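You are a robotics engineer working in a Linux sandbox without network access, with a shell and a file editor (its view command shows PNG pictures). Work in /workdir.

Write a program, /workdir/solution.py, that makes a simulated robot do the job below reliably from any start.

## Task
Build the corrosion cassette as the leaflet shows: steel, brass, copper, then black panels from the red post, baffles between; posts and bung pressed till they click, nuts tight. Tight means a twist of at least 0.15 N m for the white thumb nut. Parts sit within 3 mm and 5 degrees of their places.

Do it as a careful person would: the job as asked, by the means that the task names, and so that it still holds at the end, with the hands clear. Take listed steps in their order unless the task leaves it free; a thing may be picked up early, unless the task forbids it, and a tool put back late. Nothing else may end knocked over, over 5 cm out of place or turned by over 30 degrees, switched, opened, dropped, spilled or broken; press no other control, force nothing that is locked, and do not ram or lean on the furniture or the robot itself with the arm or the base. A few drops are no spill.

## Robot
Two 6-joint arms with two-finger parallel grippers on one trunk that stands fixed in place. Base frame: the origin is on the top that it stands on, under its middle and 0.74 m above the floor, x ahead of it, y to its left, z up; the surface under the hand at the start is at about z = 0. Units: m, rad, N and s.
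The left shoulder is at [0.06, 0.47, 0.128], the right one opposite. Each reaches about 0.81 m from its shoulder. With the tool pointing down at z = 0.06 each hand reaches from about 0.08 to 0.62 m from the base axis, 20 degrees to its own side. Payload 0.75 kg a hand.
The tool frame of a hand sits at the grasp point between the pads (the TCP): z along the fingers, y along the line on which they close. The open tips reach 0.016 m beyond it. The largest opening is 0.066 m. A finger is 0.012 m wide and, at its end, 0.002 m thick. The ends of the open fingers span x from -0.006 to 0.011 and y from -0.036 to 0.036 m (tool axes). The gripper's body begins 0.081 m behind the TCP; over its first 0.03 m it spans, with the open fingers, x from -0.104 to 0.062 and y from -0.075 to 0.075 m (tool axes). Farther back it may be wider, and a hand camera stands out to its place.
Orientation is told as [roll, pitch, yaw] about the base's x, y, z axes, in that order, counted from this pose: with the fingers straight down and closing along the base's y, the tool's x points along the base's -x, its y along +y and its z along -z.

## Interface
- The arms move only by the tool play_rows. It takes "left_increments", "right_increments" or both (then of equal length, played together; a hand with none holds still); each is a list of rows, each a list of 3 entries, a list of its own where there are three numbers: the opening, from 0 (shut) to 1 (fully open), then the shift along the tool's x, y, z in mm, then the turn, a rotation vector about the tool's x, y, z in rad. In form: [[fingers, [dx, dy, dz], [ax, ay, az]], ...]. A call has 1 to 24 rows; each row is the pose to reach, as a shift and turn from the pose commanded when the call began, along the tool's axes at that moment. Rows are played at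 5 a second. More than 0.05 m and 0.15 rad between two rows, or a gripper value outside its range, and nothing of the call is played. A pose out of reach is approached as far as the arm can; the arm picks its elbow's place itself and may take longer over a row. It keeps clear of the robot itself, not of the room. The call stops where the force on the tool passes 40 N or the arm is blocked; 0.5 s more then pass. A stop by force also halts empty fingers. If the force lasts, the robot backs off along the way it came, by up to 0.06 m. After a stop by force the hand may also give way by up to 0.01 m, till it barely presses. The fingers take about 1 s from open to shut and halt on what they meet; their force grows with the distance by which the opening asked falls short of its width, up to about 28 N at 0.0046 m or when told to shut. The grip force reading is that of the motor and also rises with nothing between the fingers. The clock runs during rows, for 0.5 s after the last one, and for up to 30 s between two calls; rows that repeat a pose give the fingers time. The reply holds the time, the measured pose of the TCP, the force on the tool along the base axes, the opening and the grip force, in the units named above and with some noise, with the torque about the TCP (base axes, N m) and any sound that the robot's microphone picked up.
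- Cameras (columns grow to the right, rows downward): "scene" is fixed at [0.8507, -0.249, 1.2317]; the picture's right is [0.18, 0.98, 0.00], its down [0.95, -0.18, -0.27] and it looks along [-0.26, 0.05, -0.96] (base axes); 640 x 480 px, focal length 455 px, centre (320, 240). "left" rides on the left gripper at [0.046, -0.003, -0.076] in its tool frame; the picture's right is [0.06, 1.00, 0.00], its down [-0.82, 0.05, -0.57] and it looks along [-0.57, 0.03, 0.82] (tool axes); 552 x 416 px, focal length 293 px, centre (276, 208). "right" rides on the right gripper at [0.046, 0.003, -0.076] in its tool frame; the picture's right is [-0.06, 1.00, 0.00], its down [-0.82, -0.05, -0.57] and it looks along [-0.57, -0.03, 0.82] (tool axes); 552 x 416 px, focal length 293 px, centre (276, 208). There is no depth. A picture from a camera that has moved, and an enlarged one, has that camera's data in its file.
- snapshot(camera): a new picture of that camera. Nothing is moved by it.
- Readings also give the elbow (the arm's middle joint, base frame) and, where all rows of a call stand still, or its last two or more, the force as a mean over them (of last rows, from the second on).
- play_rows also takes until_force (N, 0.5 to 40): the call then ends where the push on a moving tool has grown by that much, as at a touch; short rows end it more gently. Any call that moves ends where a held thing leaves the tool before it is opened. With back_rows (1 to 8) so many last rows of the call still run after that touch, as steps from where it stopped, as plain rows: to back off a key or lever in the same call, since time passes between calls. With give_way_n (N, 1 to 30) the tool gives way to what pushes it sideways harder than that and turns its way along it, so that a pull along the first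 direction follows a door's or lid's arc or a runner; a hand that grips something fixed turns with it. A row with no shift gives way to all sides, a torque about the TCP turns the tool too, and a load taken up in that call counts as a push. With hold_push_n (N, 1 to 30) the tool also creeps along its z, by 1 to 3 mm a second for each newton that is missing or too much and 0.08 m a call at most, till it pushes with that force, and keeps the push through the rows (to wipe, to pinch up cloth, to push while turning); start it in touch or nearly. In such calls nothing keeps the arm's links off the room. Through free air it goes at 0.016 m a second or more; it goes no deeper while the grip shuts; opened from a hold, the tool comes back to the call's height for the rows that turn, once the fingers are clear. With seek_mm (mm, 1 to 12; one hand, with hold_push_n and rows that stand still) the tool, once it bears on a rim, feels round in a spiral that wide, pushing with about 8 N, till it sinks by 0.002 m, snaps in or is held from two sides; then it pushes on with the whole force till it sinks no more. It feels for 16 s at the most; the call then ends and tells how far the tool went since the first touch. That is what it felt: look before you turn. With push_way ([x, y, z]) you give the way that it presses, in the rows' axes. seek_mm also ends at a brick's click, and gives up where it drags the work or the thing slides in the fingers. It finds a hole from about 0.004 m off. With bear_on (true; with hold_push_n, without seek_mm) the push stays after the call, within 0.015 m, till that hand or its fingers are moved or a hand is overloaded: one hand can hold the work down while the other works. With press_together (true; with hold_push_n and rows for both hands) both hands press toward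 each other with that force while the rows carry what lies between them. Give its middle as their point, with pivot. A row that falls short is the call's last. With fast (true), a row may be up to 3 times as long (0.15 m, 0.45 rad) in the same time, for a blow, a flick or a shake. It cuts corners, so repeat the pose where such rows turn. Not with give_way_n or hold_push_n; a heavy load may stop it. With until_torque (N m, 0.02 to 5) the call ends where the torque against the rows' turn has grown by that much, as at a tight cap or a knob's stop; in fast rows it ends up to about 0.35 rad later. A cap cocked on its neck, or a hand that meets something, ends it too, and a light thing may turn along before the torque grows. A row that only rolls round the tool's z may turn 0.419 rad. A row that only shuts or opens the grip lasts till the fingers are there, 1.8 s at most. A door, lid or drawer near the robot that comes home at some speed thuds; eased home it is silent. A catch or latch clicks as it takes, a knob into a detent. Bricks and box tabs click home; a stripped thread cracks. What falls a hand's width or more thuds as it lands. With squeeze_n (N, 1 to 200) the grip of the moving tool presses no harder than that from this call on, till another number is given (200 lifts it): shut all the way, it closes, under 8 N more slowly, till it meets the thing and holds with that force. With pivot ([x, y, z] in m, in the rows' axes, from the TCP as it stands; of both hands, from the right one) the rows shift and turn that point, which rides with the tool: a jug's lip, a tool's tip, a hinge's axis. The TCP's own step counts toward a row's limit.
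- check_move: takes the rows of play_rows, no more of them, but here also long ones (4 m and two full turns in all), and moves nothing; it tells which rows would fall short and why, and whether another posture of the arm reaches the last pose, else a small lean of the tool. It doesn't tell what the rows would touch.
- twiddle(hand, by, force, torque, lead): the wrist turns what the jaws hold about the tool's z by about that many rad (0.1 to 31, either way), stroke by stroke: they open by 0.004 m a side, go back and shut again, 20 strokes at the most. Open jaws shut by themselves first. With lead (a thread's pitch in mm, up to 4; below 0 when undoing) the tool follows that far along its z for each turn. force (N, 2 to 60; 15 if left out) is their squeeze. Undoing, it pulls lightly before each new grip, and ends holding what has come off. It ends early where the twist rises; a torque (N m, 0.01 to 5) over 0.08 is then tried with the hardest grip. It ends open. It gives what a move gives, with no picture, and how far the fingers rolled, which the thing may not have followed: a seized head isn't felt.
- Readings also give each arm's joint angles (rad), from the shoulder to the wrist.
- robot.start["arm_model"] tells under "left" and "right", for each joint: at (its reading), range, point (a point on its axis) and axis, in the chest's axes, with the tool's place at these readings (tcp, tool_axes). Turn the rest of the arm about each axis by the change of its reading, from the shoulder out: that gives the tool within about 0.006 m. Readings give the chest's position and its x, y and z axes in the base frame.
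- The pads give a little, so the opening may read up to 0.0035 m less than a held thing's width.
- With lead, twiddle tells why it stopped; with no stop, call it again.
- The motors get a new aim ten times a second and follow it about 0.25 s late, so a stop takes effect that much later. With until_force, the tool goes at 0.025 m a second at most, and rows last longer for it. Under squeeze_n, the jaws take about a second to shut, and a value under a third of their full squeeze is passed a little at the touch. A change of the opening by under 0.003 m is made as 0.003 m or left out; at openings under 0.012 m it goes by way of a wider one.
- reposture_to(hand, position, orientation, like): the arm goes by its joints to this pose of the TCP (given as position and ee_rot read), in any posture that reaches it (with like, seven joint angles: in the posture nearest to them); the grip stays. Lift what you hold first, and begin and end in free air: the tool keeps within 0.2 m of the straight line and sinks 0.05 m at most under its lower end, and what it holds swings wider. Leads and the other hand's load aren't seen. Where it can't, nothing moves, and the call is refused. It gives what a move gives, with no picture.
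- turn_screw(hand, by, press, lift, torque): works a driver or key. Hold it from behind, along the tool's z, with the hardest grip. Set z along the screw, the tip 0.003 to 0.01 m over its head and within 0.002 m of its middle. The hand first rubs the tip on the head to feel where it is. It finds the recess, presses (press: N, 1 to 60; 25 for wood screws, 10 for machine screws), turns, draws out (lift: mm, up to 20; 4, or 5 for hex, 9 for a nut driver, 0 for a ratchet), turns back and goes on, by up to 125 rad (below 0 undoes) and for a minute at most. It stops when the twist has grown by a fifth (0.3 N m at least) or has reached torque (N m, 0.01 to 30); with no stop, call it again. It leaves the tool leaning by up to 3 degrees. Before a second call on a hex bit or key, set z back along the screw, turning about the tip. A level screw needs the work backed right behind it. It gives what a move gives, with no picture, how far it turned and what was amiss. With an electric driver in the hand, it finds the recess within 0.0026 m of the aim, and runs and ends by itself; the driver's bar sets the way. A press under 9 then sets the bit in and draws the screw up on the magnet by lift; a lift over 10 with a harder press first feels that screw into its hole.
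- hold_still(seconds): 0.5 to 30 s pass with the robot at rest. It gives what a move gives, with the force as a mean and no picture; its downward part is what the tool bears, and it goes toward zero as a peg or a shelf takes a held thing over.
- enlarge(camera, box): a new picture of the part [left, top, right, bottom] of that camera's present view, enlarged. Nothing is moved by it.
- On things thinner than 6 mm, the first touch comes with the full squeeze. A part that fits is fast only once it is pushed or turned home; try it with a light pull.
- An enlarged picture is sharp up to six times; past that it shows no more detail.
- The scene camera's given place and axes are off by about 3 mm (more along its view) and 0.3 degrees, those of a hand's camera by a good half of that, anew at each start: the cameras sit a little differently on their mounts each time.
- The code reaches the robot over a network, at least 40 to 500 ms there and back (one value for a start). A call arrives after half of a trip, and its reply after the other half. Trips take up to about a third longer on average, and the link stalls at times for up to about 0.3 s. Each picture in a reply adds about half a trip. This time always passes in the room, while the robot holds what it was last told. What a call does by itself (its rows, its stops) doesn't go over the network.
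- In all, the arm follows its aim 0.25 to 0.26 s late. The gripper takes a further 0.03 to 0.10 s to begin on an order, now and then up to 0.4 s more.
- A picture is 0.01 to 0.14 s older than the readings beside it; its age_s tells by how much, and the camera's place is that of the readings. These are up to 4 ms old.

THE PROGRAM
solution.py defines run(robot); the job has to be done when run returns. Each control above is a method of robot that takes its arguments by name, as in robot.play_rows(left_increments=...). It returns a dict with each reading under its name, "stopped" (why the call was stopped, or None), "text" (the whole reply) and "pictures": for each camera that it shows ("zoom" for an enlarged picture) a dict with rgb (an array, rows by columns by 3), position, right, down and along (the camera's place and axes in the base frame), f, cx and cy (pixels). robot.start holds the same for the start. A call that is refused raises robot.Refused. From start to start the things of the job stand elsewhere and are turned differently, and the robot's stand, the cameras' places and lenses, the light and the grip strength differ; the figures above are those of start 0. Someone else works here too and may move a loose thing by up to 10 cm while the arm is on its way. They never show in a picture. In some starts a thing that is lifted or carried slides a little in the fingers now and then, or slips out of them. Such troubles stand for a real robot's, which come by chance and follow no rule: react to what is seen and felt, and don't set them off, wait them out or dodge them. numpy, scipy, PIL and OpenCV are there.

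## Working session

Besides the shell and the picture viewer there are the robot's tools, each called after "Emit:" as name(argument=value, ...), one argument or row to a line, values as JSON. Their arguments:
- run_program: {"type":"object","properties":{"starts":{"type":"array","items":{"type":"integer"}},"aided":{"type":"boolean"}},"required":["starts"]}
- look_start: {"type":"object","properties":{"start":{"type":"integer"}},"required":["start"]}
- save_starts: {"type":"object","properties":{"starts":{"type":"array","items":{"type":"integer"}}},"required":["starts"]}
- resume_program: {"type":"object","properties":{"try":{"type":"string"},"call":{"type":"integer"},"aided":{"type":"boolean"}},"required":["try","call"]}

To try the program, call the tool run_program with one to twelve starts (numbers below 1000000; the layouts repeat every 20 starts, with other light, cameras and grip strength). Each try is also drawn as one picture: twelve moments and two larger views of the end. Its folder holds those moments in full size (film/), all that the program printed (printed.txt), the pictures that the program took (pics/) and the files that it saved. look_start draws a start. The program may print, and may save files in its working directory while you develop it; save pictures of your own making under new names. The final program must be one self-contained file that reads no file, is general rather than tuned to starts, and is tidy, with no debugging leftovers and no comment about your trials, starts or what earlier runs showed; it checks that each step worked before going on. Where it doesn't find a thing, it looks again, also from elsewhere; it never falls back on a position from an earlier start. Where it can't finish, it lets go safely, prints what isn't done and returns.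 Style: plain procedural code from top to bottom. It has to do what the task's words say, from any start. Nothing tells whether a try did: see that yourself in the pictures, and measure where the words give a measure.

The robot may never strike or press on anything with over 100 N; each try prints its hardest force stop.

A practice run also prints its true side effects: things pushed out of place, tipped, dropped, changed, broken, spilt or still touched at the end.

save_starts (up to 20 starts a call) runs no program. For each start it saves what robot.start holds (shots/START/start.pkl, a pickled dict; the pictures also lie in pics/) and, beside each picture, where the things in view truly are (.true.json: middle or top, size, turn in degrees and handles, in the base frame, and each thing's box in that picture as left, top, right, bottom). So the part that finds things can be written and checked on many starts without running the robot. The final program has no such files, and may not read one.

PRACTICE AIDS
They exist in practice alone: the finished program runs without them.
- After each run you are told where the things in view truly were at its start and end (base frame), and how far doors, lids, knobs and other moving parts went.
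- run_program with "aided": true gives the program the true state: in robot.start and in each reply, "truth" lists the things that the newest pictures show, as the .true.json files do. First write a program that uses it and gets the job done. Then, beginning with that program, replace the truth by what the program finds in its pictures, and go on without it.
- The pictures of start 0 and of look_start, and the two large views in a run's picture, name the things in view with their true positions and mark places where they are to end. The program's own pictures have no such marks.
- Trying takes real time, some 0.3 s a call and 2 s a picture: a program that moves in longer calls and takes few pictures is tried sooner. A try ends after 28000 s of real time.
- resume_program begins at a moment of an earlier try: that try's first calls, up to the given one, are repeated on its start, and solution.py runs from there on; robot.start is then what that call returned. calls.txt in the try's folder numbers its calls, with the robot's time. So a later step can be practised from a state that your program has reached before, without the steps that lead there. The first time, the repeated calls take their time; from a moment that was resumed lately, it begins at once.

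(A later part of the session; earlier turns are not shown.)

```bash
cd /workdir/dev; cat p6_room.py p6t_travel.py p7_look.py p9a_plan.py
```

```text
# ---------------------------------------------------------------- the room: what stands where, and how much space is left

GRID_CORNER, GRID_SIZE = np.array([-0.05, -0.8]), (900, 1600)
REACHES = np.array([0, 1, 2, 3, 5, 7, 10, 14, 20, 28, 38, 50, 65, 85], np.int16)
ROOM = {}
FINGER_SKINS = [np.r_[near[near[:, 2] > -20 * MM], far[far[:, 2] <= -20 * MM]]
                for near, far in ((skin(finger, 6), skin(finger, 14)) for finger in FINGERS)]
GRIPPER_SKIN = skin(GRIPPER, 22)
GIRTHS = np.r_[np.full(11, 0.032), np.full(4, 0.04)]


def things(but=(), held=True):
    """The shapes and frames of everything that is known to be there."""
    return [(node["form"], where(name)) for name, node in NODES.items()
            if node.get("known") and name not in but and (held or node["parent"] not in HANDS)]


def finger_things(hand, forms=FINGERS):
    return [(form, where(hand) @ frame(p=side * ARM[hand]["width"] / 2 * Y)) for form, side in zip(forms, (-1, 1))]


def arm_things(hand):
    _, elbow, wrist, _ = chain(hand, joints(hand))
    ends = ((ARM[hand]["shoulder"], elbow), (elbow, wrist))
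    return (finger_things(hand) + [(GRIPPER, where(hand))]
            + [(form, frame(swing(Z, b - a), a)) for form, (a, b) in zip(LINKS, ends)])


def map_room(but=()):
    """Draw the heights of all that stands still, and the greatest height within each of several reaches."""
    heights = np.zeros(GRID_SIZE, np.int16)
    for form, T in things(but, held=False) + [(FOOT, frame(p=ARM[hand]["shoulder"] * [1, 1, 0])) for hand in HANDS]:
        for body in form["solids"]:
            corners = (apply(T, body["corners"])[:, :2] - GRID_CORNER) / MM
            low, high = np.clip([np.floor(corners.min(0)), np.ceil(corners.max(0)) + 1], 0, GRID_SIZE).astype(int)
            cells = np.stack(np.mgrid[low[0]:high[0], low[1]:high[1]], -1) * MM + GRID_CORNER
            normals = body["planes"][:, :3] @ T[:3, :3].T + 1e-9 * Z
            limits = (normals @ T[:3, 3] - body["planes"][:, 3] - cells @ normals[:, :2].T) / normals[:, 2]
            top, bottom = limits[..., normals[:, 2] > 0].min(-1), limits[..., normals[:, 2] < 0].max(-1)
            patch = heights[low[0]:high[0], low[1]:high[1]]
            patch[:] = np.maximum(patch, np.where(top > bottom, np.rint(top / MM), 0))
    layers = [heights]
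    for reach in range(1, REACHES[-1] + 1):
        heights = cv2.dilate(heights, cv2.getStructuringElement(cv2.MORPH_RECT if reach % 2 else cv2.MORPH_CROSS, (3, 3)))
        if reach in REACHES:
            layers.append(heights)
    ROOM["relief"] = np.stack(layers, -1).reshape(-1, len(REACHES))


def relief_at(points):
    cells = np.clip(np.rint((points[..., :2] - GRID_CORNER) / MM).astype(np.int32), 0, np.subtract(GRID_SIZE, 1))
    return ROOM["relief"].take(cells[..., 0] * GRID_SIZE[1] + cells[..., 1], 0)


def room_at(points):
    """About how far each point is from all that stands still; below zero it is inside."""
    above = np.rint(points[..., 2:] / MM).astype(np.int16) - relief_at(points)
    return np.minimum(above, REACHES).max(-1) * MM


def hand_points(opening):
    """Points on a hand, in its tool frame, and the room that each needs round it."""
    fingers = np.concatenate([points + side * opening / 2 * Y for points, side in zip(FINGER_SKINS, (-1, 1))])
    points = np.r_[fingers, GRIPPER_SKIN]
    return points, np.interp(points[:, 2], [-0.12, -0.075, -0.02], [8 * MM, 4 * MM, 0])


def link_points(hand, q):
    """The middles of balls, of the sizes in GIRTHS, that cover an arm's links."""
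    _, elbow, wrist, axes = chain(hand, q)
    shoulder = ARM[hand]["shoulder"]
    return np.stack([shoulder + s * (elbow - shoulder) for s in np.linspace(0.4, 1, 5)]
                    + [elbow + side * 0.027 * axes[2] for side in (-1, 1)]
                    + [elbow + s * (wrist - elbow) for s in np.linspace(0.125, 1, 8)], -2)


def link_room(links):
    above = (links[..., 2:] / MM - relief_at(links)).clip(0, REACHES[-1])
    return (np.hypot(above, 0.87 * REACHES).min(-1) * MM - GIRTHS).min(-1, initial=1)


def load_points(hand):
    """The same as hand_points for the hand as it is now, with what it holds."""
    points, needs = hand_points(max(ARM[hand]["width"], ARM[hand]["opening"]))
    if ARM[hand]["holds"]:
        node = NODES[ARM[hand]["holds"]]
        more = apply(node["T"], node["kind"]["skin"])
        points, needs = np.r_[points, more], np.r_[needs, np.zeros(len(more))]
    return points, needs


def room_for(hand, q, alone=False):
    """The least room round an arm and its load, the other arm included, at each set of joint angles."""
    points, needs = load_points(hand)
    links, other = link_points(hand, q), OTHER[hand]
    points = apply(tool_at(hand, q), points)
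    room = np.concatenate([np.minimum(room_at(points), 0.78 - np.abs(points[..., 1])), np.ones(links.shape[:-1])], -1)
    points = np.concatenate([points, links], -2)
    for cloud, radius in () if alone else ((apply(where(other), load_points(other)[0]), 3 * MM),
                                           (link_points(other, joints(other)), 0.04)):
        near = ((points > cloud.min(0) - 0.11) & (points < cloud.max(0) + 0.11)).all(-1)
        room[near] = np.minimum(room[near], cKDTree(cloud).query(points[near], distance_upper_bound=radius + 0.07)[0] - radius)
    return np.minimum((room - np.r_[needs, GIRTHS]).min(-1), link_room(links))


# ---------------------------------------------------------------- getting about

def strain(q):
    """What a posture costs: an elbow near straight is clumsy, and so is any joint near its end."""
    near_end = np.delete(np.minimum(q - LOWEST, HIGHEST - q), 2, -1).min(-1)
    cost = np.interp(q[..., 2], [0.33, 0.5, 0.7, 1.0], [6, 2.5, 0.8, 0]) + np.interp(near_end, [0, 0.2], [1.5, 0])
    return np.where(leeway(q) < 0, np.inf, cost)


def resting_posture(hand):
    return np.array([SIDE[hand] * 0.45, -0.3, 2.0, 0, 1.3, 0])


def shortfall(hand, corners):
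    """How much room a way through joint space lacks; little is asked for near its ends."""
    path = in_rows(hand, np.array(corners), 0.6)
    path = np.r_[[corners[0]], path]
    room = room_for(hand, path)
    gone = np.r_[0, np.cumsum(np.linalg.norm(np.diff(tool_at(hand, path)[:, :3, 3], axis=0), axis=1))]
    wanted = np.minimum(np.minimum(room[0] + 0.25 * gone, room[-1] + 0.25 * (gone[-1] - gone)) - 3 * MM, 25 * MM)
    return (wanted - room).max()


def route_to(hand, goal):
    """The shortest way with room enough: straight, lifted at either end, or drawn in on the way."""
    start, up, routes = joints(hand), np.eye(6)[1], []
    for first in (0, 0.1, 0.2, 0.35, 0.55):
        for last in (0, 0.1, 0.2, 0.35, 0.55):
            a, b = start - first * up, goal - last * up
            routes.append([start, a, b, goal])
            if first == last:
                routes += [[start, a, (a + b) / 2 + np.array([0, -1, 1, 0, 0, 0]) * tuck, b, goal] for tuck in (0.3, 0.7)]
                routes += [[start, a, np.r_[p[:k], q[k:]], b, goal] for p, q in ((a, b), (b, a)) for k in (1, 3)]
    routes = [route for route in routes if leeway(np.array(route)).min() >= min(leeway(start), leeway(goal), 0) - 0.05]
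    routes.sort(key=lambda route: np.linalg.norm(np.diff(route, axis=0) * [1, 1, 0.7, 0.3, 0.3, 0.2], axis=1).sum())
    best = (np.inf, None)
    for route in routes:
        best = min(best, (shortfall(hand, route), route), key=lambda pair: pair[0])
        if best[0] <= 0:
            break
    return best


def travel(hand, goal, make_way=True):
    """Go to a posture round everything; the other arm makes way if it has to."""
    other = OTHER[hand]
    for _ in range(3):
        if make_way and room_for(hand, goal[None], alone=True)[0] > room_for(hand, goal[None])[0] < 15 * MM:
            rest(other)
        lack, route = route_to(hand, goal)
        if lack > 5 * MM and make_way and np.abs(joints(other) - resting_posture(other)).max() > 0.1:
            rest(other)
            lack, route = route_to(hand, goal)
        if lack > 18 * MM:
            raise Trouble(f"no free way for the {hand} arm")
        if not play(hand, in_rows(hand, np.array(route))):
            return
    raise Trouble(f"the {hand} arm is held up on its way")


def rest(hand):
    if np.abs(joints(hand) - resting_posture(hand)).max() > 0.05:
        travel(hand, resting_posture(hand), False)


# ---------------------------------------------------------------- measuring with the cameras

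def plain_view(camera):
    """The whole field of a camera as it stands, without taking a picture."""
    picture = LINK["first pictures"][camera]
    return dict(rgb=picture["rgb"], T=where(camera + " lens"), f=picture["f"],
                centre=np.array([picture["cx"], picture["cy"]]) - 0.5)


def take_picture(camera, corners=None):
    """A new picture, enlarged to hold the given pixels of the whole field."""
    size = np.array(plain_view(camera)["rgb"].shape[1::-1])
    low, high = (0 * size, size) if corners is None else (corners.min(0).clip(0, size), corners.max(0).clip(0, size))
    half = max(1 / 6, ((high - low) / size).max()) * size / 2
    if half[0] > 0.45 * size[0]:
        picture = call("snapshot", camera=camera)["pictures"][camera]
    else:
        middle = np.clip((low + high) / 2, half, size - half)
        edges = np.rint(np.r_[middle - half, middle + half]).astype(int).tolist()
        picture = call("enlarge", camera=camera, box=edges)["pictures"]["zoom"]
    creep = np.eye(4) if camera == "scene" else inv(ARM[camera]["read"] @ ARM[camera]["mount"]) @ camera_frame(picture)
    return dict(view_of(picture, where(camera + " lens") @ creep), camera=camera, creep=creep)


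def picture_of(camera, points, margin=0.012):
    around = (points[:, None] + margin * np.r_[np.eye(3), -np.eye(3)]).reshape(-1, 3)
    return take_picture(camera, project(plain_view(camera), around))


def screens_for(camera, but):
    """All that may hide something from a camera."""
    out = things(but)
    for hand in HANDS:
        out += finger_things(hand) if hand == camera else arm_things(hand)
    return out


def group_of(name):
    """A thing's own shape with the parts that sit fast on it."""
    names = [other for other, node in NODES.items() if node["parent"] == name and node.get("fast")]
    return [name] + names, [(NODES[name]["form"], np.eye(4))] + [(NODES[n]["form"], NODES[n]["T"]) for n in names]


def refresh(view):
    """Give a view the place of its camera as it is now believed to be."""
    view["T"] = where(view["camera"] + " lens") @ view["creep"]
    return view


def try_fit(name, view, spread=0, parts=None, screens=None):
    """Fit a thing to a picture without believing it yet."""
    lens = refresh(view)["camera"] + " lens"
    names, parts = ([name], parts) if parts else group_of(name)
    prior = 2 * spread_against(name, lens) + doubt(0.5, 0.2) + spread
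    screens = screens_for(view["camera"], names) if screens is None else screens
    T, information, share, count = fit([view], parts, where(name), prior, screens)
    step = step_of(inv(where(name)) @ T)
    return dict(name=name, lens=lens, T=T, step=step, information=information, share=share, count=count,
                pull=(information + np.linalg.inv(prior)) @ step)


def believe(found, floor=doubt(0.12, 0.08)):
    """Take a fit into the belief; no picture is trusted to better than about a tenth of a millimetre."""
    soften = np.linalg.inv(np.eye(6) + found["information"] @ floor)
    learn(sway_against(found["name"], found["lens"]), soften @ found["information"], soften @ found["pull"])


def measure(name, view, least=None, stray=None):
    """Measure a thing in a picture: True if it is there, False if not, None if it is out of sight.

    If it fits badly where it should be, it is looked for as far off as it may have strayed."""
    found = try_fit(name, view)
    least = least or (0.5 if NODES[name]["form"] is NUT else 0.7)
    if found["count"] < 25:
        return None
    for size in (0.1, 1) if stray is not None else ():
        if found["share"] < least + 0.15:
            farther = try_fit(name, view, size * stray)
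            if farther["count"] > 0.5 * found["count"] and farther["share"] > max(least, found["share"]) + 0.07:
                loosen(name, size * stray)
                found = farther
    if found["share"] >= least:
        believe(found)
    return found["share"] >= least


def corners_of(name):
    return apply(where(name), NODES[name]["form"]["corners"])


def learn_lens(hand):
    """The open fingertips show where the lens sits on its hand."""
    parts = [(form, inv(where(hand)) @ T) for form, T in finger_things(hand, FINGERTIPS)]
    found = try_fit(hand, take_picture(hand), parts=parts, screens=[])
    if found["share"] > 0.75:
        believe(found)


def sight(hand, tool, groups, screens):
    """How much of each group of points a hand's camera would see from a tool frame: the least share."""
    view = dict(plain_view(hand), T=tool @ NODES[hand + " lens"]["T"])
    own = [(form, tool @ inv(where(hand)) @ T) for form, T in finger_things(hand)]
    points = np.concatenate(groups)
    seen = inside(view, project(view, points), 15) & ((points - view["T"][:3, 3]) @ view["T"][:3, 2] > 0.03)
    seen[seen] = ~hidden(points[seen], view["T"][:3, 3], own, 3 * MM)
    seen[seen] = ~hidden(points[seen], view["T"][:3, 3], screens)
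    return min(part.mean() for part in np.split(seen, np.cumsum([len(group) for group in groups])[:-1]))


def aim_camera(hand, groups, distance, liking, but=(), content=0.0):
    """Bring a hand's camera to where it sees the groups of points well, from a direction that it likes.

    It stays where it is if that costs less than it is content with, or about as little as any other place."""
    count, target = 5000, np.mean([group.mean(0) for group in groups], 0)
    ways = unit(RANDOM.normal(size=(count, 3)))
    ways[:, 2] = np.abs(ways[:, 2])
    sideways = unit(np.cross(ways, RANDOM.normal(size=(count, 3))))
    R = np.stack([sideways, np.cross(-ways, sideways), -ways], -1) @ about(X, RANDOM.uniform(-0.4, 0.05, count))
    cameras = frame(R, target + ways * distance * RANDOM.uniform(0.8, 2, (count, 1)))
    tools = np.r_[where(hand)[None], cameras @ inv(NODES[hand + " lens"]["T"])]
    q = joints_to(hand, tools)
    eyes = (tools @ NODES[hand + " lens"]["T"])[:, :3, 3] - target
    costs = 0.5 * strain(q) + 3 * np.abs(np.log(np.linalg.norm(eyes, axis=1) / distance)) + liking(unit(eyes))
    costs[1:] += 0.7 + 0.3 * np.linalg.norm(q[1:] - q[0], axis=1)
    order = np.r_[0, np.argsort(costs[1:])[:240] + 1]
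    order = order[np.isfinite(costs[order])]
    screens, best = things(but) + arm_things(OTHER[hand]), (np.inf, None)
    for batch in np.array_split(order, 12):
        if len(batch) and costs[batch].min() < best[0]:
            for k in batch[room_for(hand, q[batch]) > np.where(batch, 30 * MM, 20 * MM)]:
                cost = costs[k] + 8 * (1 - sight(hand, tools[k], groups, screens)) if costs[k] < best[0] else np.inf
                best = min(best, (cost - 100 * (k == 0 and cost < content), k), key=lambda pair: pair[0])
    if best[1]:
        travel(hand, q[best[1]], False)
    return best[1] is not None


# ---------------------------------------------------------------- planning: which hand, which grip, and what lies between

STANDOFF = shift(0, 0, -45)
GAPE, SLACK = 13 * MM, 6 * MM
HANDOVER, STAGING = 3.0, 4.0


def crowding(room):
    return np.where(room < -1.5 * MM, np.inf, np.interp(room / MM, [-1.5, 0, 2, 4, 7, 12], [10, 5, 2.5, 1.2, 0.4, 0]))


def tool_costs(hand, tools, openings):
    """What it costs to work at tool frames, with the fingers open so wide, coming from behind and leaving upward."""
    q = joints_to(hand, tools)
    costs, openings = strain(q), np.broadcast_to(openings, q.shape[:-1])
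    good = np.isfinite(costs)
    for near in (moved(tools[good], 0.04 * Z), tools[good] @ STANDOFF):
        costs[good] += 0.3 * strain(joints_to(hand, near))
    flat = costs.reshape(-1)
    for opening in np.unique(openings):
        points, needs = hand_points(opening)
        chosen = np.flatnonzero(np.isfinite(costs) & (openings == opening))
        for some in np.array_split(chosen, len(chosen) // 500 + 1):
            room = (room_at(apply(tools.reshape(-1, 4, 4)[some], points)) - needs).min(-1, initial=1)
            flat[some] += crowding(room) + crowding(0.7 * link_room(link_points(hand, q.reshape(-1, 6)[some])))
    return costs


def spot_costs(hand, kind, spots, grips, openings):
    """The same for a part at each spot, turned in each of its like ways and held in each grip."""
    return tool_costs(hand, spots[:, None, None] @ kind["turns"][:, None] @ grips, openings)


def pair_costs(kind, grips, widths):
    """What it costs the other hand to take over from each of the grips, by each like turn and grip of its own."""
    pairs = inv(grips)[:, None, None] @ kind["turns"][:, None] @ kind["grips"]
    apart = np.degrees(np.arccos(pairs[..., 2, 2].clip(-1, 1)))
    costs = np.where((apart > 44) & (apart < 151), np.abs(apart - 90) / 60 + 8 * (kind["size"] < 0.02), np.inf)
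    for width in np.unique(kind["widths"]):
        points, needs = (column[::2] for column in hand_points(width + GAPE))
        for k, own in enumerate(widths):
            chosen = np.isfinite(costs[k]) & (kind["widths"] == width)
            taker = apply(pairs[k][chosen], points)
            folded = np.abs(taker[..., 1:2]) * Y + taker * [1, 0, 1]
            gaps = [gap_to(GRIPPER, taker) - 6 * MM] + [gap_to(FINGERS[1], folded - o / 2 * Y) for o in (own, own + GAPE)]
            costs[k][chosen] += crowding((np.min(gaps, 0) - needs).min(-1, initial=1) - 2 * MM)
    return costs + HANDOVER


def free_spots(kind):
    """Flat, empty places that both arms come near, with the part set down on them in each steady way."""
    points = np.array([(x, y, 0) for x in np.arange(0.24, 0.66, 0.01) for y in np.arange(-0.4, 0.4, 0.01)])
    relief = relief_at(points)
    around = relief_at(points[:, None] + ring_points(0.026, 0))[..., 0]
    points[:, 2] = relief[:, 0] * MM
    flat = (relief[:, REACHES == 28][:, 0] <= relief[:, 0] + 1) & (around.min(1) >= relief[:, 0] - 1) & (relief[:, 0] < 22)
    far = np.max([np.linalg.norm(points - ARM[hand]["shoulder"], axis=1) for hand in HANDS], 0)
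    chosen = []
    for k in np.argsort(far + 0.0004 * (relief[:, -3:] - relief[:, :1]).mean(1)):
        if flat[k] and len(chosen) < 10 and all(np.linalg.norm(points[k] - other) > 0.055 for other in chosen):
            chosen.append(points[k])
    poses = [frame(turn(Z, yaw)) @ pose for pose in kind["rests"][:kind["steady"]]
             for yaw in (range(0, 360, 20) if abs(pose[2, 2]) < 0.5 else [0])]
    poses = [moved(T, -apply(T, kind["middle"]) * [1, 1, 0] - apply(T, kind["hull"])[:, 2].min() * Z) for T in poses]
    return np.array([moved(T, point) for point in chosen for T in poses]).reshape(-1, 4, 4)


def prospects(name, goal, handing, staging):
    """For each hand and grip, the least that is left to pay until the part is in its place."""
    kind = NODES[name]["kind"]
    goal = moved(where("base") @ goal, kind["drop"] * Z)
    left = {hand: spot_costs(hand, kind, goal[None], kind["grips"], kind["widths"] + SLACK).min((0, 1)) + kind["costs"]
            for hand in HANDS}
    spots = free_spots(kind) if staging and kind["steady"] else np.zeros((0, 4, 4))
    at_spots = {hand: spot_costs(hand, kind, spots, kind["grips"], kind["widths"] + GAPE).min(1) for hand in HANDS}
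    if handing and "pairs" not in kind:
        kind["pairs"] = pair_costs(kind, kind["grips"], kind["widths"]).min(1)
    for _ in range(3):
        from_spots = np.min([(at_spots[hand] + left[hand]).min(1) for hand in HANDS], 0) + STAGING
        for hand in HANDS:
            onward = (at_spots[hand] + from_spots[:, None]).min(0, initial=np.inf)
            if handing:
                onward = np.minimum(onward, (kind["pairs"] + left[OTHER[hand]]).min(1))
            left[hand] = np.minimum(left[hand], onward + kind["costs"])
    return dict(left=left, goal=goal, spots=spots, from_spots=from_spots)


def least(costs):
    """The least of the costs and where it stands."""
    if not costs.size:
        return np.inf, None
    return costs.min(), np.unravel_index(costs.argmin(), costs.shape)


def best_take(name, plan):
    """The cost, hand, grip and width with which to take up a part."""
    kind, options = NODES[name]["kind"], []
    for hand in HANDS:
        costs = spot_costs(hand, kind, where(name)[None], kind["grips"], kind["widths"] + GAPE)[0] + plan["left"][hand]
        cost, (t, g) = least(costs + RANDOM.uniform(0, 0.01 + NODES[name].get("misses", 0), costs.shape))
        options.append((cost, hand, kind["turns"][t] @ kind["grips"][g], kind["widths"][g]))
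    return min(options, key=lambda option: option[0])


def best_next(name, plan, handing):
    """The cost of going on with a held part, what to do with it next, and where or with which grip."""
    node = NODES[name]
    kind, hand, grip, width = node["kind"], node["parent"], inv(node["T"])[None], node["width"]
    cost, (_, t, _) = least(spot_costs(hand, kind, plan["goal"][None], grip, width + SLACK))
    options = [(cost, "insert", kind["turns"][t])]
    cost, at = least(spot_costs(hand, kind, plan["spots"], grip, width + GAPE)[..., 0] + plan["from_spots"][:, None])
    if at:
        options.append((cost, "set down", plan["spots"][at[0]] @ kind["turns"][at[1]]))
    if handing:
        costs = pair_costs(kind, grip, [width])[0] + plan["left"][OTHER[hand]]
        order = [np.unravel_index(k, costs.shape) for k in np.argsort(costs, None)[:6] if np.isfinite(costs.flat[k])]
        options.append((costs.min(), "hand over", [(kind["turns"][t] @ kind["grips"][g], kind["widths"][g]) for t, g in order]))
    return min(options, key=lambda option: option[0])


def meeting(name, grip):
    """Joint angles for the hand that holds a part, at which the other hand can take it in this grip."""
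    giver, count = NODES[name]["parent"], 6000
    taker, pair = OTHER[giver], NODES[name]["T"] @ grip
    places = RANDOM.uniform([0.3, -0.25, 0.1], [0.58, 0.25, 0.3], (count, 3))
    tools = frame(Rotation.from_quat(RANDOM.normal(size=(count, 4))).as_matrix(), places)
    q = {giver: joints_to(giver, tools), taker: joints_to(taker, tools @ pair)}
    costs = strain(q[giver]) + strain(q[taker]) + 0.3 * strain(joints_to(taker, tools @ pair @ STANDOFF))
    costs += 0.3 * strain(joints_to(giver, tools @ STANDOFF)) + 12 * places[:, 2] + 0.01 * relief_at(places)[:, -4]
    costs += 0.3 * (np.abs(q[giver][:, 3]) + np.abs(q[taker][:, 3]))
    for k in np.argsort(costs)[:150]:
        links = {hand: link_points(hand, q[hand][k]) for hand in HANDS}
        bodies = {giver: apply(tools[k], load_points(giver)[0]), taker: apply(tools[k] @ pair, hand_points(0.03)[0])}
        apart = min(cKDTree(links[hand]).query(np.r_[links[OTHER[hand]], bodies[OTHER[hand]]])[0].min() for hand in HANDS)
        room = min(min(room_at(bodies[hand]).min(), link_room(links[hand])) for hand in HANDS)
        if np.isfinite(costs[k]) and apart > 0.1 and room > 0.027:
            return q[giver][k]
    return None
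```

```bash
cd /workdir/dev; cat p9b_handle.py p9c_nuts.py
```

```text
# ---------------------------------------------------------------- handling parts

FIXTURES = ("base", "board", "rack")


def in_tool_axes(name, millimetres, degrees):
    """A doubt about a held part that is given at the pads, along the tool's axes."""
    carry = adjoint(inv(NODES[name]["T"]) @ shift(3, 0, 12))
    return carry @ doubt(np.array(millimetres), np.array(degrees)) @ carry.T


def may_have_slid(name):
    """How far off a part is looked for; a held one slides and turns only along the pads."""
    return in_tool_axes(name, [8, 1, 8], [4, 15, 2]) if NODES[name]["parent"] in HANDS else doubt(10, 12)


def after_contact(name):
    """A touch may have shifted a thing a little on the table, or in the fingers."""
    held = NODES[name]["parent"] in HANDS
    loosen(name, in_tool_axes(name, [1, 0.3, 1], [2, 2, 1]) if held else upright_doubt(where(name), [0.6, 0.6, 0], [0, 0, 0.25]))


def hold(hand, name, grip, width):
    """Note a part as held. The pads centre it and square it; along them it stays as it was met."""
    met = step_of(inv(where(hand)) @ where(name) @ grip) * [1, 0, 1, 0, 1, 0]
    for arm in ARM.values():
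        arm["holds"] = None if arm["holds"] == name else arm["holds"]
    set_node(name, frame_of(met) @ inv(grip), np.zeros((6, 6)), hand, width=width, known=True)
    loosen(name, in_tool_axes(name, [1.2, 0.5, 1.2], [2.5, 2.5, 1.5]))
    ARM[hand]["holds"] = name


def let_go(hand, parent, gap):
    name, ARM[hand]["holds"] = ARM[hand]["holds"], None
    set_fingers(hand, NODES[name]["width"] + gap)
    attach(name, parent)
    loosen(name, doubt(1.5, 2.5) + doubt(NODES[name]["kind"]["drop"] / MM * Z, 0))


def back_off(hand):
    play(hand, line_to(hand, where(hand) @ STANDOFF), free=False)


def look(camera, names, points):
    """Take a picture of some points and measure some things in it; tells of each whether it is there."""
    view = picture_of(camera, points)
    return [measure(name, view, stray=doubt(6, 2) if name in FIXTURES else may_have_slid(name)) for name in names]


def rule_out_lookalikes(name, view):
    """From afar a loose part may be mistaken for itself turned over or, if it is a rail, moved along by some teeth."""
    kind, T = NODES[name]["kind"], where(name)
    others = [frame(turn(axis, 180), kind["middle"]) @ frame(p=-kind["middle"]) for axis in (X, Y, Z)]
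    others = [] if kind is KINDS["panel"] or kind is KINDS["tag"] else others[:1] if len(kind["turns"]) > 1 else others
    others += [shift(x, 0, 0) for x in SLOTS if x and kind is KINDS["rail"]]
    screens, spread, fits = screens_for(view["camera"], [name]), doubt(2.5, np.clip(0.2 / kind["size"], 1.5, 8)), []
    for other in [np.eye(4)] + others:
        found, _, share, count = fit([refresh(view)], [(kind["form"], np.eye(4))], T @ other, spread, screens, most=1500)
        fits.append((count * (share - 0.6) * (1 if fits else 1.08) - 10 * bool(fits), found))
    best = max(range(len(fits)), key=lambda k: fits[k][0])
    if best and fits[best][0] > 0:
        set_node(name, fits[best][1], spread)
        measure(name, view)


def close_in(hand, name, grip, width):
    """Come up to a part, look at it, put the fingers round it and shut them. False if it lies otherwise than planned."""
    node, planned = NODES[name], where(name) @ grip
    ARM[hand]["opening"] = min(FULL_OPENING, width + 36 * MM)
    travel(hand, joints_to(hand, planned @ STANDOFF), node["parent"] not in HANDS)
    view = picture_of(hand, np.r_[corners_of(name), apply(planned, patch((-30, 30), (-30, 30), [15]))])
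    for fixture in FIXTURES:
        measure(fixture, view, stray=doubt(6, 2))
    seen = measure(name, view, stray=may_have_slid(name) + doubt(2, 1))
    if node["parent"] is None:
        rule_out_lookalikes(name, view)
        seen = seen or measure(name, view)
    if not seen:
        raise Trouble(f"the {name} is not where it was")
    off = step_of(inv(planned) @ where(name) @ grip)
    if np.linalg.norm(off[:3]) > 9 * MM or np.linalg.norm(off[3:]) > 0.2:
        return False
    ARM[hand]["opening"] = min(FULL_OPENING, width + GAPE)
    settle(hand, where(name) @ grip @ shift(0, 0, -28), 2 * MM)
    settle(hand, where(name) @ grip, 1.0 * MM, 4)
    set_fingers(hand, 0)
    if not grips_well(hand, width):
        set_fingers(hand, width + GAPE)
        back_off(hand)
        raise Trouble(f"the {hand} hand has missed the {name}")
    return True


def check_hold(name):
    """See how a part sits in its hand."""
    loosen(name, in_tool_axes(name, [1, 0.2, 1], [1, 2, 0.5]))
    return look(NODES[name]["parent"], [name], corners_of(name))[0]


def take(hand, name, grip, width):
    """Take up a part and lift it clear."""
    support = NODES[name]["parent"]
    if close_in(hand, name, grip, width):
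        hold(hand, name, grip, width)
        play(hand, line_to(hand, moved(where(hand), 0.035 * Z), 6 * MM), free=False)
        if support:
            after_contact(support)
        check_hold(name)


def hand_over(name, grips):
    """Pass a part to the other hand, in the first of the grips for which the arms can meet."""
    giver = NODES[name]["parent"]
    taker = OTHER[giver]
    for grip, width in grips:
        posture = meeting(name, grip)
        if posture is not None:
            break
    else:
        raise Trouble("the hands cannot meet")
    travel(giver, posture)
    before = NODES[name]["T"]
    check_hold(name)
    if not has_slid(name, before) and close_in(taker, name, grip, width):
        gap = NODES[name]["width"] + GAPE
        ARM[giver]["holds"] = None
        set_fingers(giver, gap)
        hold(taker, name, grip, width)
        back_off(giver)
        check_hold(name)


def has_slid(name, before):
    """Whether a held part sits so differently in its hand that the plan for it no longer stands."""
    pads = apply(inv(before), [3 * MM, 0, 12 * MM]) - apply(inv(NODES[name]["T"]), [3 * MM, 0, 12 * MM])
    return np.linalg.norm(pads) > 4 * MM or angle(before[:3, 2], NODES[name]["T"][:3, 2]) > 7


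def tool_for(name, T):
    """The tool frame that brings a held part to T."""
    return T @ inv(NODES[name]["T"])


def set_down(name, spot):
    """Put a part down for a while."""
    hand, before = NODES[name]["parent"], NODES[name]["T"]
    travel(hand, joints_to(hand, tool_for(name, moved(spot, 0.03 * Z))))
    check_hold(name)
    if has_slid(name, before):
        return
    settle(hand, tool_for(name, moved(spot, 6 * MM * Z)), 2 * MM)
    play(hand, line_to(hand, tool_for(name, moved(spot, -1.5 * MM * Z)), 3 * MM), free=False)
    let_go(hand, None, GAPE)
    back_off(hand)
    if not look(hand, FIXTURES + (name,), np.r_[corners_of(name), apply(spot, patch((-30, 30), (-30, 30), (-30, 30)))])[-1]:
        raise Trouble(f"the {name} has not stayed where it was put")


# ---------------------------------------------------------------- putting parts in their places

def seat_points(name, goal):
    """Points on the lower end of a held part, and points round the mouth of its place."""
    kind = NODES[name]["kind"]
    low = kind["skin"][kind["skin"][:, 2] < kind["skin"][:, 2].min() + 22 * MM]
    low = low[RANDOM.permutation(len(low))[:40]]
    mouth = apply(where("base") @ goal, low * [1, 1, 0] + (low[:, 2].min() + kind["depth"] + 2 * MM) * Z)
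    return apply(where(name), low), mouth


def watch(name, goal, cameras):
    """See from both hands how a part stands against its place."""
    points = np.r_[corners_of(name), seat_points(name, goal)[1], apply(where("base") @ goal, patch((-35, 35), (-35, 35), [0]))]
    seen = [look(camera, ["base", name], points) for camera in cameras]
    for thing, verdicts in zip(("base", name), zip(*seen)):
        if not any(verdicts):
            raise Trouble(f"the {thing} is not where it should be")


def offset_of(name, goal):
    """How far a part's middle is from its place, along the axes of that place, and by how many degrees it is off."""
    kind, T = NODES[name]["kind"], inv(where("base") @ goal) @ where(name)
    turned = angle(T[:3, 2], Z) if len(kind["turns"]) > 4 else np.degrees(np.linalg.norm(rotvec(T[:3, :3])))
    return apply(T, kind["middle"]) - kind["middle"], turned


def bear_down(hand, point, forces):
    """Push straight down on a point, harder and harder, till something clicks."""
    q, lean, clicks = joints(hand), lean_for(hand, point, -Z), LINK["clicks"]
    for force in forces:
        if play(hand, q + np.outer([0.85, 1, 1, 1, 1], force * lean), free=False) or LINK["clicks"] > clicks:
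            break
        if np.linalg.norm(tool_at(hand, q)[:3, 3] - tool_at(hand, joints(hand))[:3, 3]) > 12 * MM:
            break
    play(hand, joints(hand) + np.outer([0.5, 0, 0], force * lean), free=False)
    after_contact("base")


def lower(name, goal, aside):
    """Bring a held part down into its place; if it stands on the rim, draw it up again."""
    hand, kind = NODES[name]["parent"], NODES[name]["kind"]

    def above(height):
        return tool_for(name, moved(where("base") @ goal, aside + height * Z))

    settle(hand, above(kind["depth"] + 3 * MM), 0.8 * MM)
    for height in (max(kind["depth"] - 7 * MM, 0), kind["drop"] - 1.5 * MM):
        play(hand, line_to(hand, above(height), 2.5 * MM), free=False)
        if offset_of(name, goal)[0][2] > max(height + 4 * MM, kind["depth"] - 3.5 * MM):
            break
    after_contact(name)
    after_contact("base")
    watch(name, goal, (OTHER[hand], hand))
    if offset_of(name, goal)[0][2] < max(kind["drop"] + 2 * MM, kind["depth"] - 4 * MM):
        return True
    play(hand, line_to(hand, moved(where(hand), 8 * MM * Z), 4 * MM), free=False)
    return False


def insert(name, goal):
    """Put a held part in its place, press it home if it is a push fit, and let go of it."""
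    node = NODES[name]
    hand, kind, before = node["parent"], node["kind"], node["T"]
    other = OTHER[hand]
    travel(hand, joints_to(hand, tool_for(name, moved(where("base") @ goal, (kind["depth"] + 20 * MM) * Z))))
    loosen(name, in_tool_axes(name, [1, 0.2, 1], [1, 2, 0.5]))
    ARM[other]["opening"] = FULL_OPENING
    own = unit((where(hand + " lens")[:3, 3] - where(name)[:3, 3]) * [1, 1, 0])
    aim_camera(other, seat_points(name, goal), max(0.15, 1.8 * kind["size"]),
               lambda ways: 4 * np.abs(ways[:, 2] - 0.62) + 1.5 * (ways @ own) ** 2, [name], 4.0)
    watch(name, goal, (other, hand))
    clicks = LINK["clicks"]
    for attempt in range(6):
        if has_slid(name, before):
            return
        settle(hand, tool_for(name, moved(where("base") @ goal, (kind["depth"] + 5 * MM) * Z)), 1.5 * MM)
        watch(name, goal, (other, hand))
        if not has_slid(name, before) and lower(name, goal, turn(Z, 90 * attempt) @ X * MM * (attempt > 1)):
            break
    else:
        raise Trouble(f"the {name} does not go into its place")
    if kind["clicks"] and LINK["clicks"] == clicks:
        bear_down(hand, where(name)[:3, 3], range(8, 33, 4))
    let_go(hand, "base", SLACK)
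    node.update(place=goal, clicked=LINK["clicks"] > clicks)
    back_off(hand)
    watch(name, goal, (other, hand))


def push_home(name, forces):
    """Push on the crown of a part that stands in its place, with the fingertips."""
    kind = NODES[name]["kind"]
    neck = 8 * MM * (kind is KINDS["post"])
    pokes = np.array([grip for grip, _, _ in grips_at([(0, 0, 0)], [Y], 0, TILTS, beyond=0)])
    pokes = kind["crown"] @ KINDS["nut"]["turns"][:, None] @ pokes
    map_room([name])
    leaning = 3 * (1 + pokes[..., 2, 2]) + np.abs(pokes[..., 0, 1]) * (kind is KINDS["tag"])
    costs = np.array([tool_costs(hand, where(name) @ pokes, 2.5 * neck) + leaning for hand in HANDS])
    cost, (k, *at) = least(costs + RANDOM.uniform(0, 0.3, costs.shape))
    if not np.isfinite(cost):
        raise Trouble(f"the {name} cannot be reached to push it home")
    hand, poke = HANDS[k], pokes[tuple(at)]
    map_room()
    ARM[hand]["opening"] = FULL_OPENING / 2
    travel(hand, joints_to(hand, where(name) @ poke @ STANDOFF))
    watch(name, NODES[name]["place"], [hand])
    ARM[hand]["opening"] = 2.5 * neck
    settle(hand, moved(where(name) @ poke, 5 * MM * Z))
    set_fingers(hand, 0)
    clicks, foot = LINK["clicks"], where(name)[:3, 3]
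    high = max(offset_of(name, NODES[name]["place"])[0][2], 1.5 * MM)
    play(hand, line_to(hand, moved(where(name) @ poke, -high * Z), 2.5 * MM), free=False)
    bear_down(hand, foot, forces)
    NODES[name]["clicked"] |= LINK["clicks"] > clicks
    loosen(name, doubt(np.array([0.5, 0.5, 4]), 1))
    set_fingers(hand, 2.5 * neck)
    back_off(hand)
    set_fingers(hand, FULL_OPENING / 2)
    watch(name, NODES[name]["place"], [hand])


def is_seated(name):
    """Whether a part that was put in its place sits there as it should; if it only stands high, it is pushed home."""
    node = NODES[name]
    for last in (False, False, False, True):
        off, turned = offset_of(name, node["place"])
        if node["clicked"] and node["kind"]["clicks"]:
            return True
        if np.linalg.norm(off[:2]) > 4 * MM or turned > 8 or off[2] > node["kind"]["depth"] - 2.5 * MM:
            return False
        if off[2] < (3 if node["kind"] is KINDS["nut"] else 1.8) * MM and not node["kind"]["clicks"]:
            return True
        if not last:
            push_home(name, range(12, 37, 4) if node["kind"]["clicks"] else (4, 8))
    return False


def bring(names, goal):
    """Bring one of these parts to a place on the base, and tell which."""
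    for _ in range(14):
        names = [name for name in names if NODES[name]["parent"] in HANDS or "place" in NODES[name]] or names
        if "place" in NODES[names[0]]:
            if is_seated(names[0]):
                return names[0]
            del NODES[names[0]]["place"]
        held = NODES[names[0]]["parent"] in HANDS
        for handing, staging, enough in ((False, False, 4.5), (True, False, 11), (True, True, np.inf)):
            map_room(names if len(names) == 1 else ())
            plan, options = prospects(names[0], goal, handing, staging), []
            for name in names:
                map_room([name])
                options.append((best_next(name, plan, handing) if held else best_take(name, plan)) + (name,))
            cost, what, *how, name = min(options, key=lambda option: option[0])
            if cost < enough:
                break
        else:
            raise Trouble(f"there is no way to handle the {names[0]}")
        map_room()
        if not held:
            take(what, name, *how)
        elif what == "hand over":
            hand_over(name, *how)
        elif what == "set down":
            set_down(name, *how)
        else:
            insert(name, goal @ how[0])
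    raise Trouble(f"the {names[0]} does not get to its place")


# ---------------------------------------------------------------- running the nuts down

PITCH, THREAD, TIGHT = 1.25 * MM, 7 * MM, 0.22


def best_stroke(stud):
    """The hand, the grip and the first and last heading of the best long clockwise stroke round a stud."""
    kind, headings, options = KINDS["nut"], np.arange(720, -1, -10), []
    for hand in HANDS:
        for grip, cost in zip(kind["grips"][kind["grips"][:, 2, 2] < -0.45], kind["costs"][kind["grips"][:, 2, 2] < -0.45]):
            tools = stud @ frame(about(Z, np.radians(headings))) @ grip
            costs = tool_costs(hand, tools, 0.04)
            smooth = np.abs(np.diff(joints_to(hand, tools), axis=0)).max(1) < 0.45
            options += [(costs[a:b + 1].max() + 2 * cost + 30 / (b - a), hand, grip, headings[a], headings[b])
                        for a in range(36) for b in range(a + 3, a + 19) if smooth[a:b].all()]
    cost, *stroke = min(options, key=lambda option: option[0])
    if not np.isfinite(cost):
        raise Trouble("no hand can turn the nut")
    return stroke


def round_nut(name, grip, heading, sink=0.0):
    return frame(where("base")[:3, :3] @ turn(Z, heading), where(name)[:3, 3] - sink * Z) @ grip


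def sweep(hand, name, grip, first, last, sink=0.0, **options):
    """Carry a hand round the axis of a nut, from one heading to another."""
    count = int(abs(last - first) / 7.5) + 1
    shares = np.minimum(np.arange(1, count + 3) / count, 1)
    tools = np.array([round_nut(name, grip, first + s * (last - first), s * sink) for s in shares])
    return play(hand, joints_to(hand, tools), **options)


def twist_taken(hand, name, grip, heading, squeeze):
    """The twist that a nut takes in a few small turns, less what the same turns read with open fingers."""
    readings = []
    for opening in (0.04, 0):
        settle(hand, round_nut(name, grip, heading), tries=3)
        set_fingers(hand, opening, squeeze)
        readings.append([])
        for done in range(0, 20, 4):
            sweep(hand, name, grip, heading - done, heading - done - 4, free=False)
            readings[-1].append(LINK["reply"][hand + "_wrist_torque"][2])
            if not opening and readings[1][-1] - np.median(readings[0]) > TIGHT + 0.06:
                break
    set_fingers(hand, 0.04)
    return max(readings[1]) - np.median(readings[0])


def screw_down(name, seat):
    """Turn a nut down its stud, stroke by stroke, till it takes the twist that is asked for."""
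    map_room([name])
    hand, grip, first, last = best_stroke(where("base") @ moved(seat, 2 * MM * Z))
    map_room()
    rest(OTHER[hand])
    ARM[hand]["opening"] = 0.04
    travel(hand, joints_to(hand, round_nut(name, grip, first) @ STANDOFF))
    resisted, tests, turned = False, 0, 0
    while turned < 2.2 * THREAD / PITCH * 360 and tests < 12:
        after_contact("base")
        loosen(name, doubt(np.array([0.2, 0.2, 0.5]), 0.3))
        if look(hand, ["base", "keeper", name], apply(where(name), patch((-45, 45), (-45, 45), (0, 21))))[-1] is False:
            raise Trouble(f"the {name} is not on its stud")
        height = offset_of(name, seat)[0][2]
        settle(hand, round_nut(name, grip, first), 0.9 * MM, 4)
        if height < (2.5 if resisted else 0.5) * MM:
            if twist_taken(hand, name, grip, first, min(22 + 2 * tests, 30)) > TIGHT:
                return back_off(hand)
            tests += resisted
            settle(hand, round_nut(name, grip, first), 0.9 * MM, 4)
        sink = PITCH * (first - last) / 360
        set_fingers(hand, 0, 18)
        resisted = bool(sweep(hand, name, grip, first, last, sink + 0.5 * MM * (height > 5 * MM), free=False, until_torque=TIGHT))
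        set_fingers(hand, 0.04)
        reached = heading((inv(round_nut(name, np.eye(4), first)) @ where(hand) @ inv(grip))[:3, 0])
        reached = first - (20 - reached) % 360 + 20
        NODES[name]["T"] = moved(NODES[name]["T"], -min(max(height, 0), PITCH * (first - reached) / 360) * Z)
        turned += max(first - reached, 30)
        sweep(hand, name, grip, reached, first)
    back_off(hand)
    raise Trouble(f"the {name} does not come tight")
```

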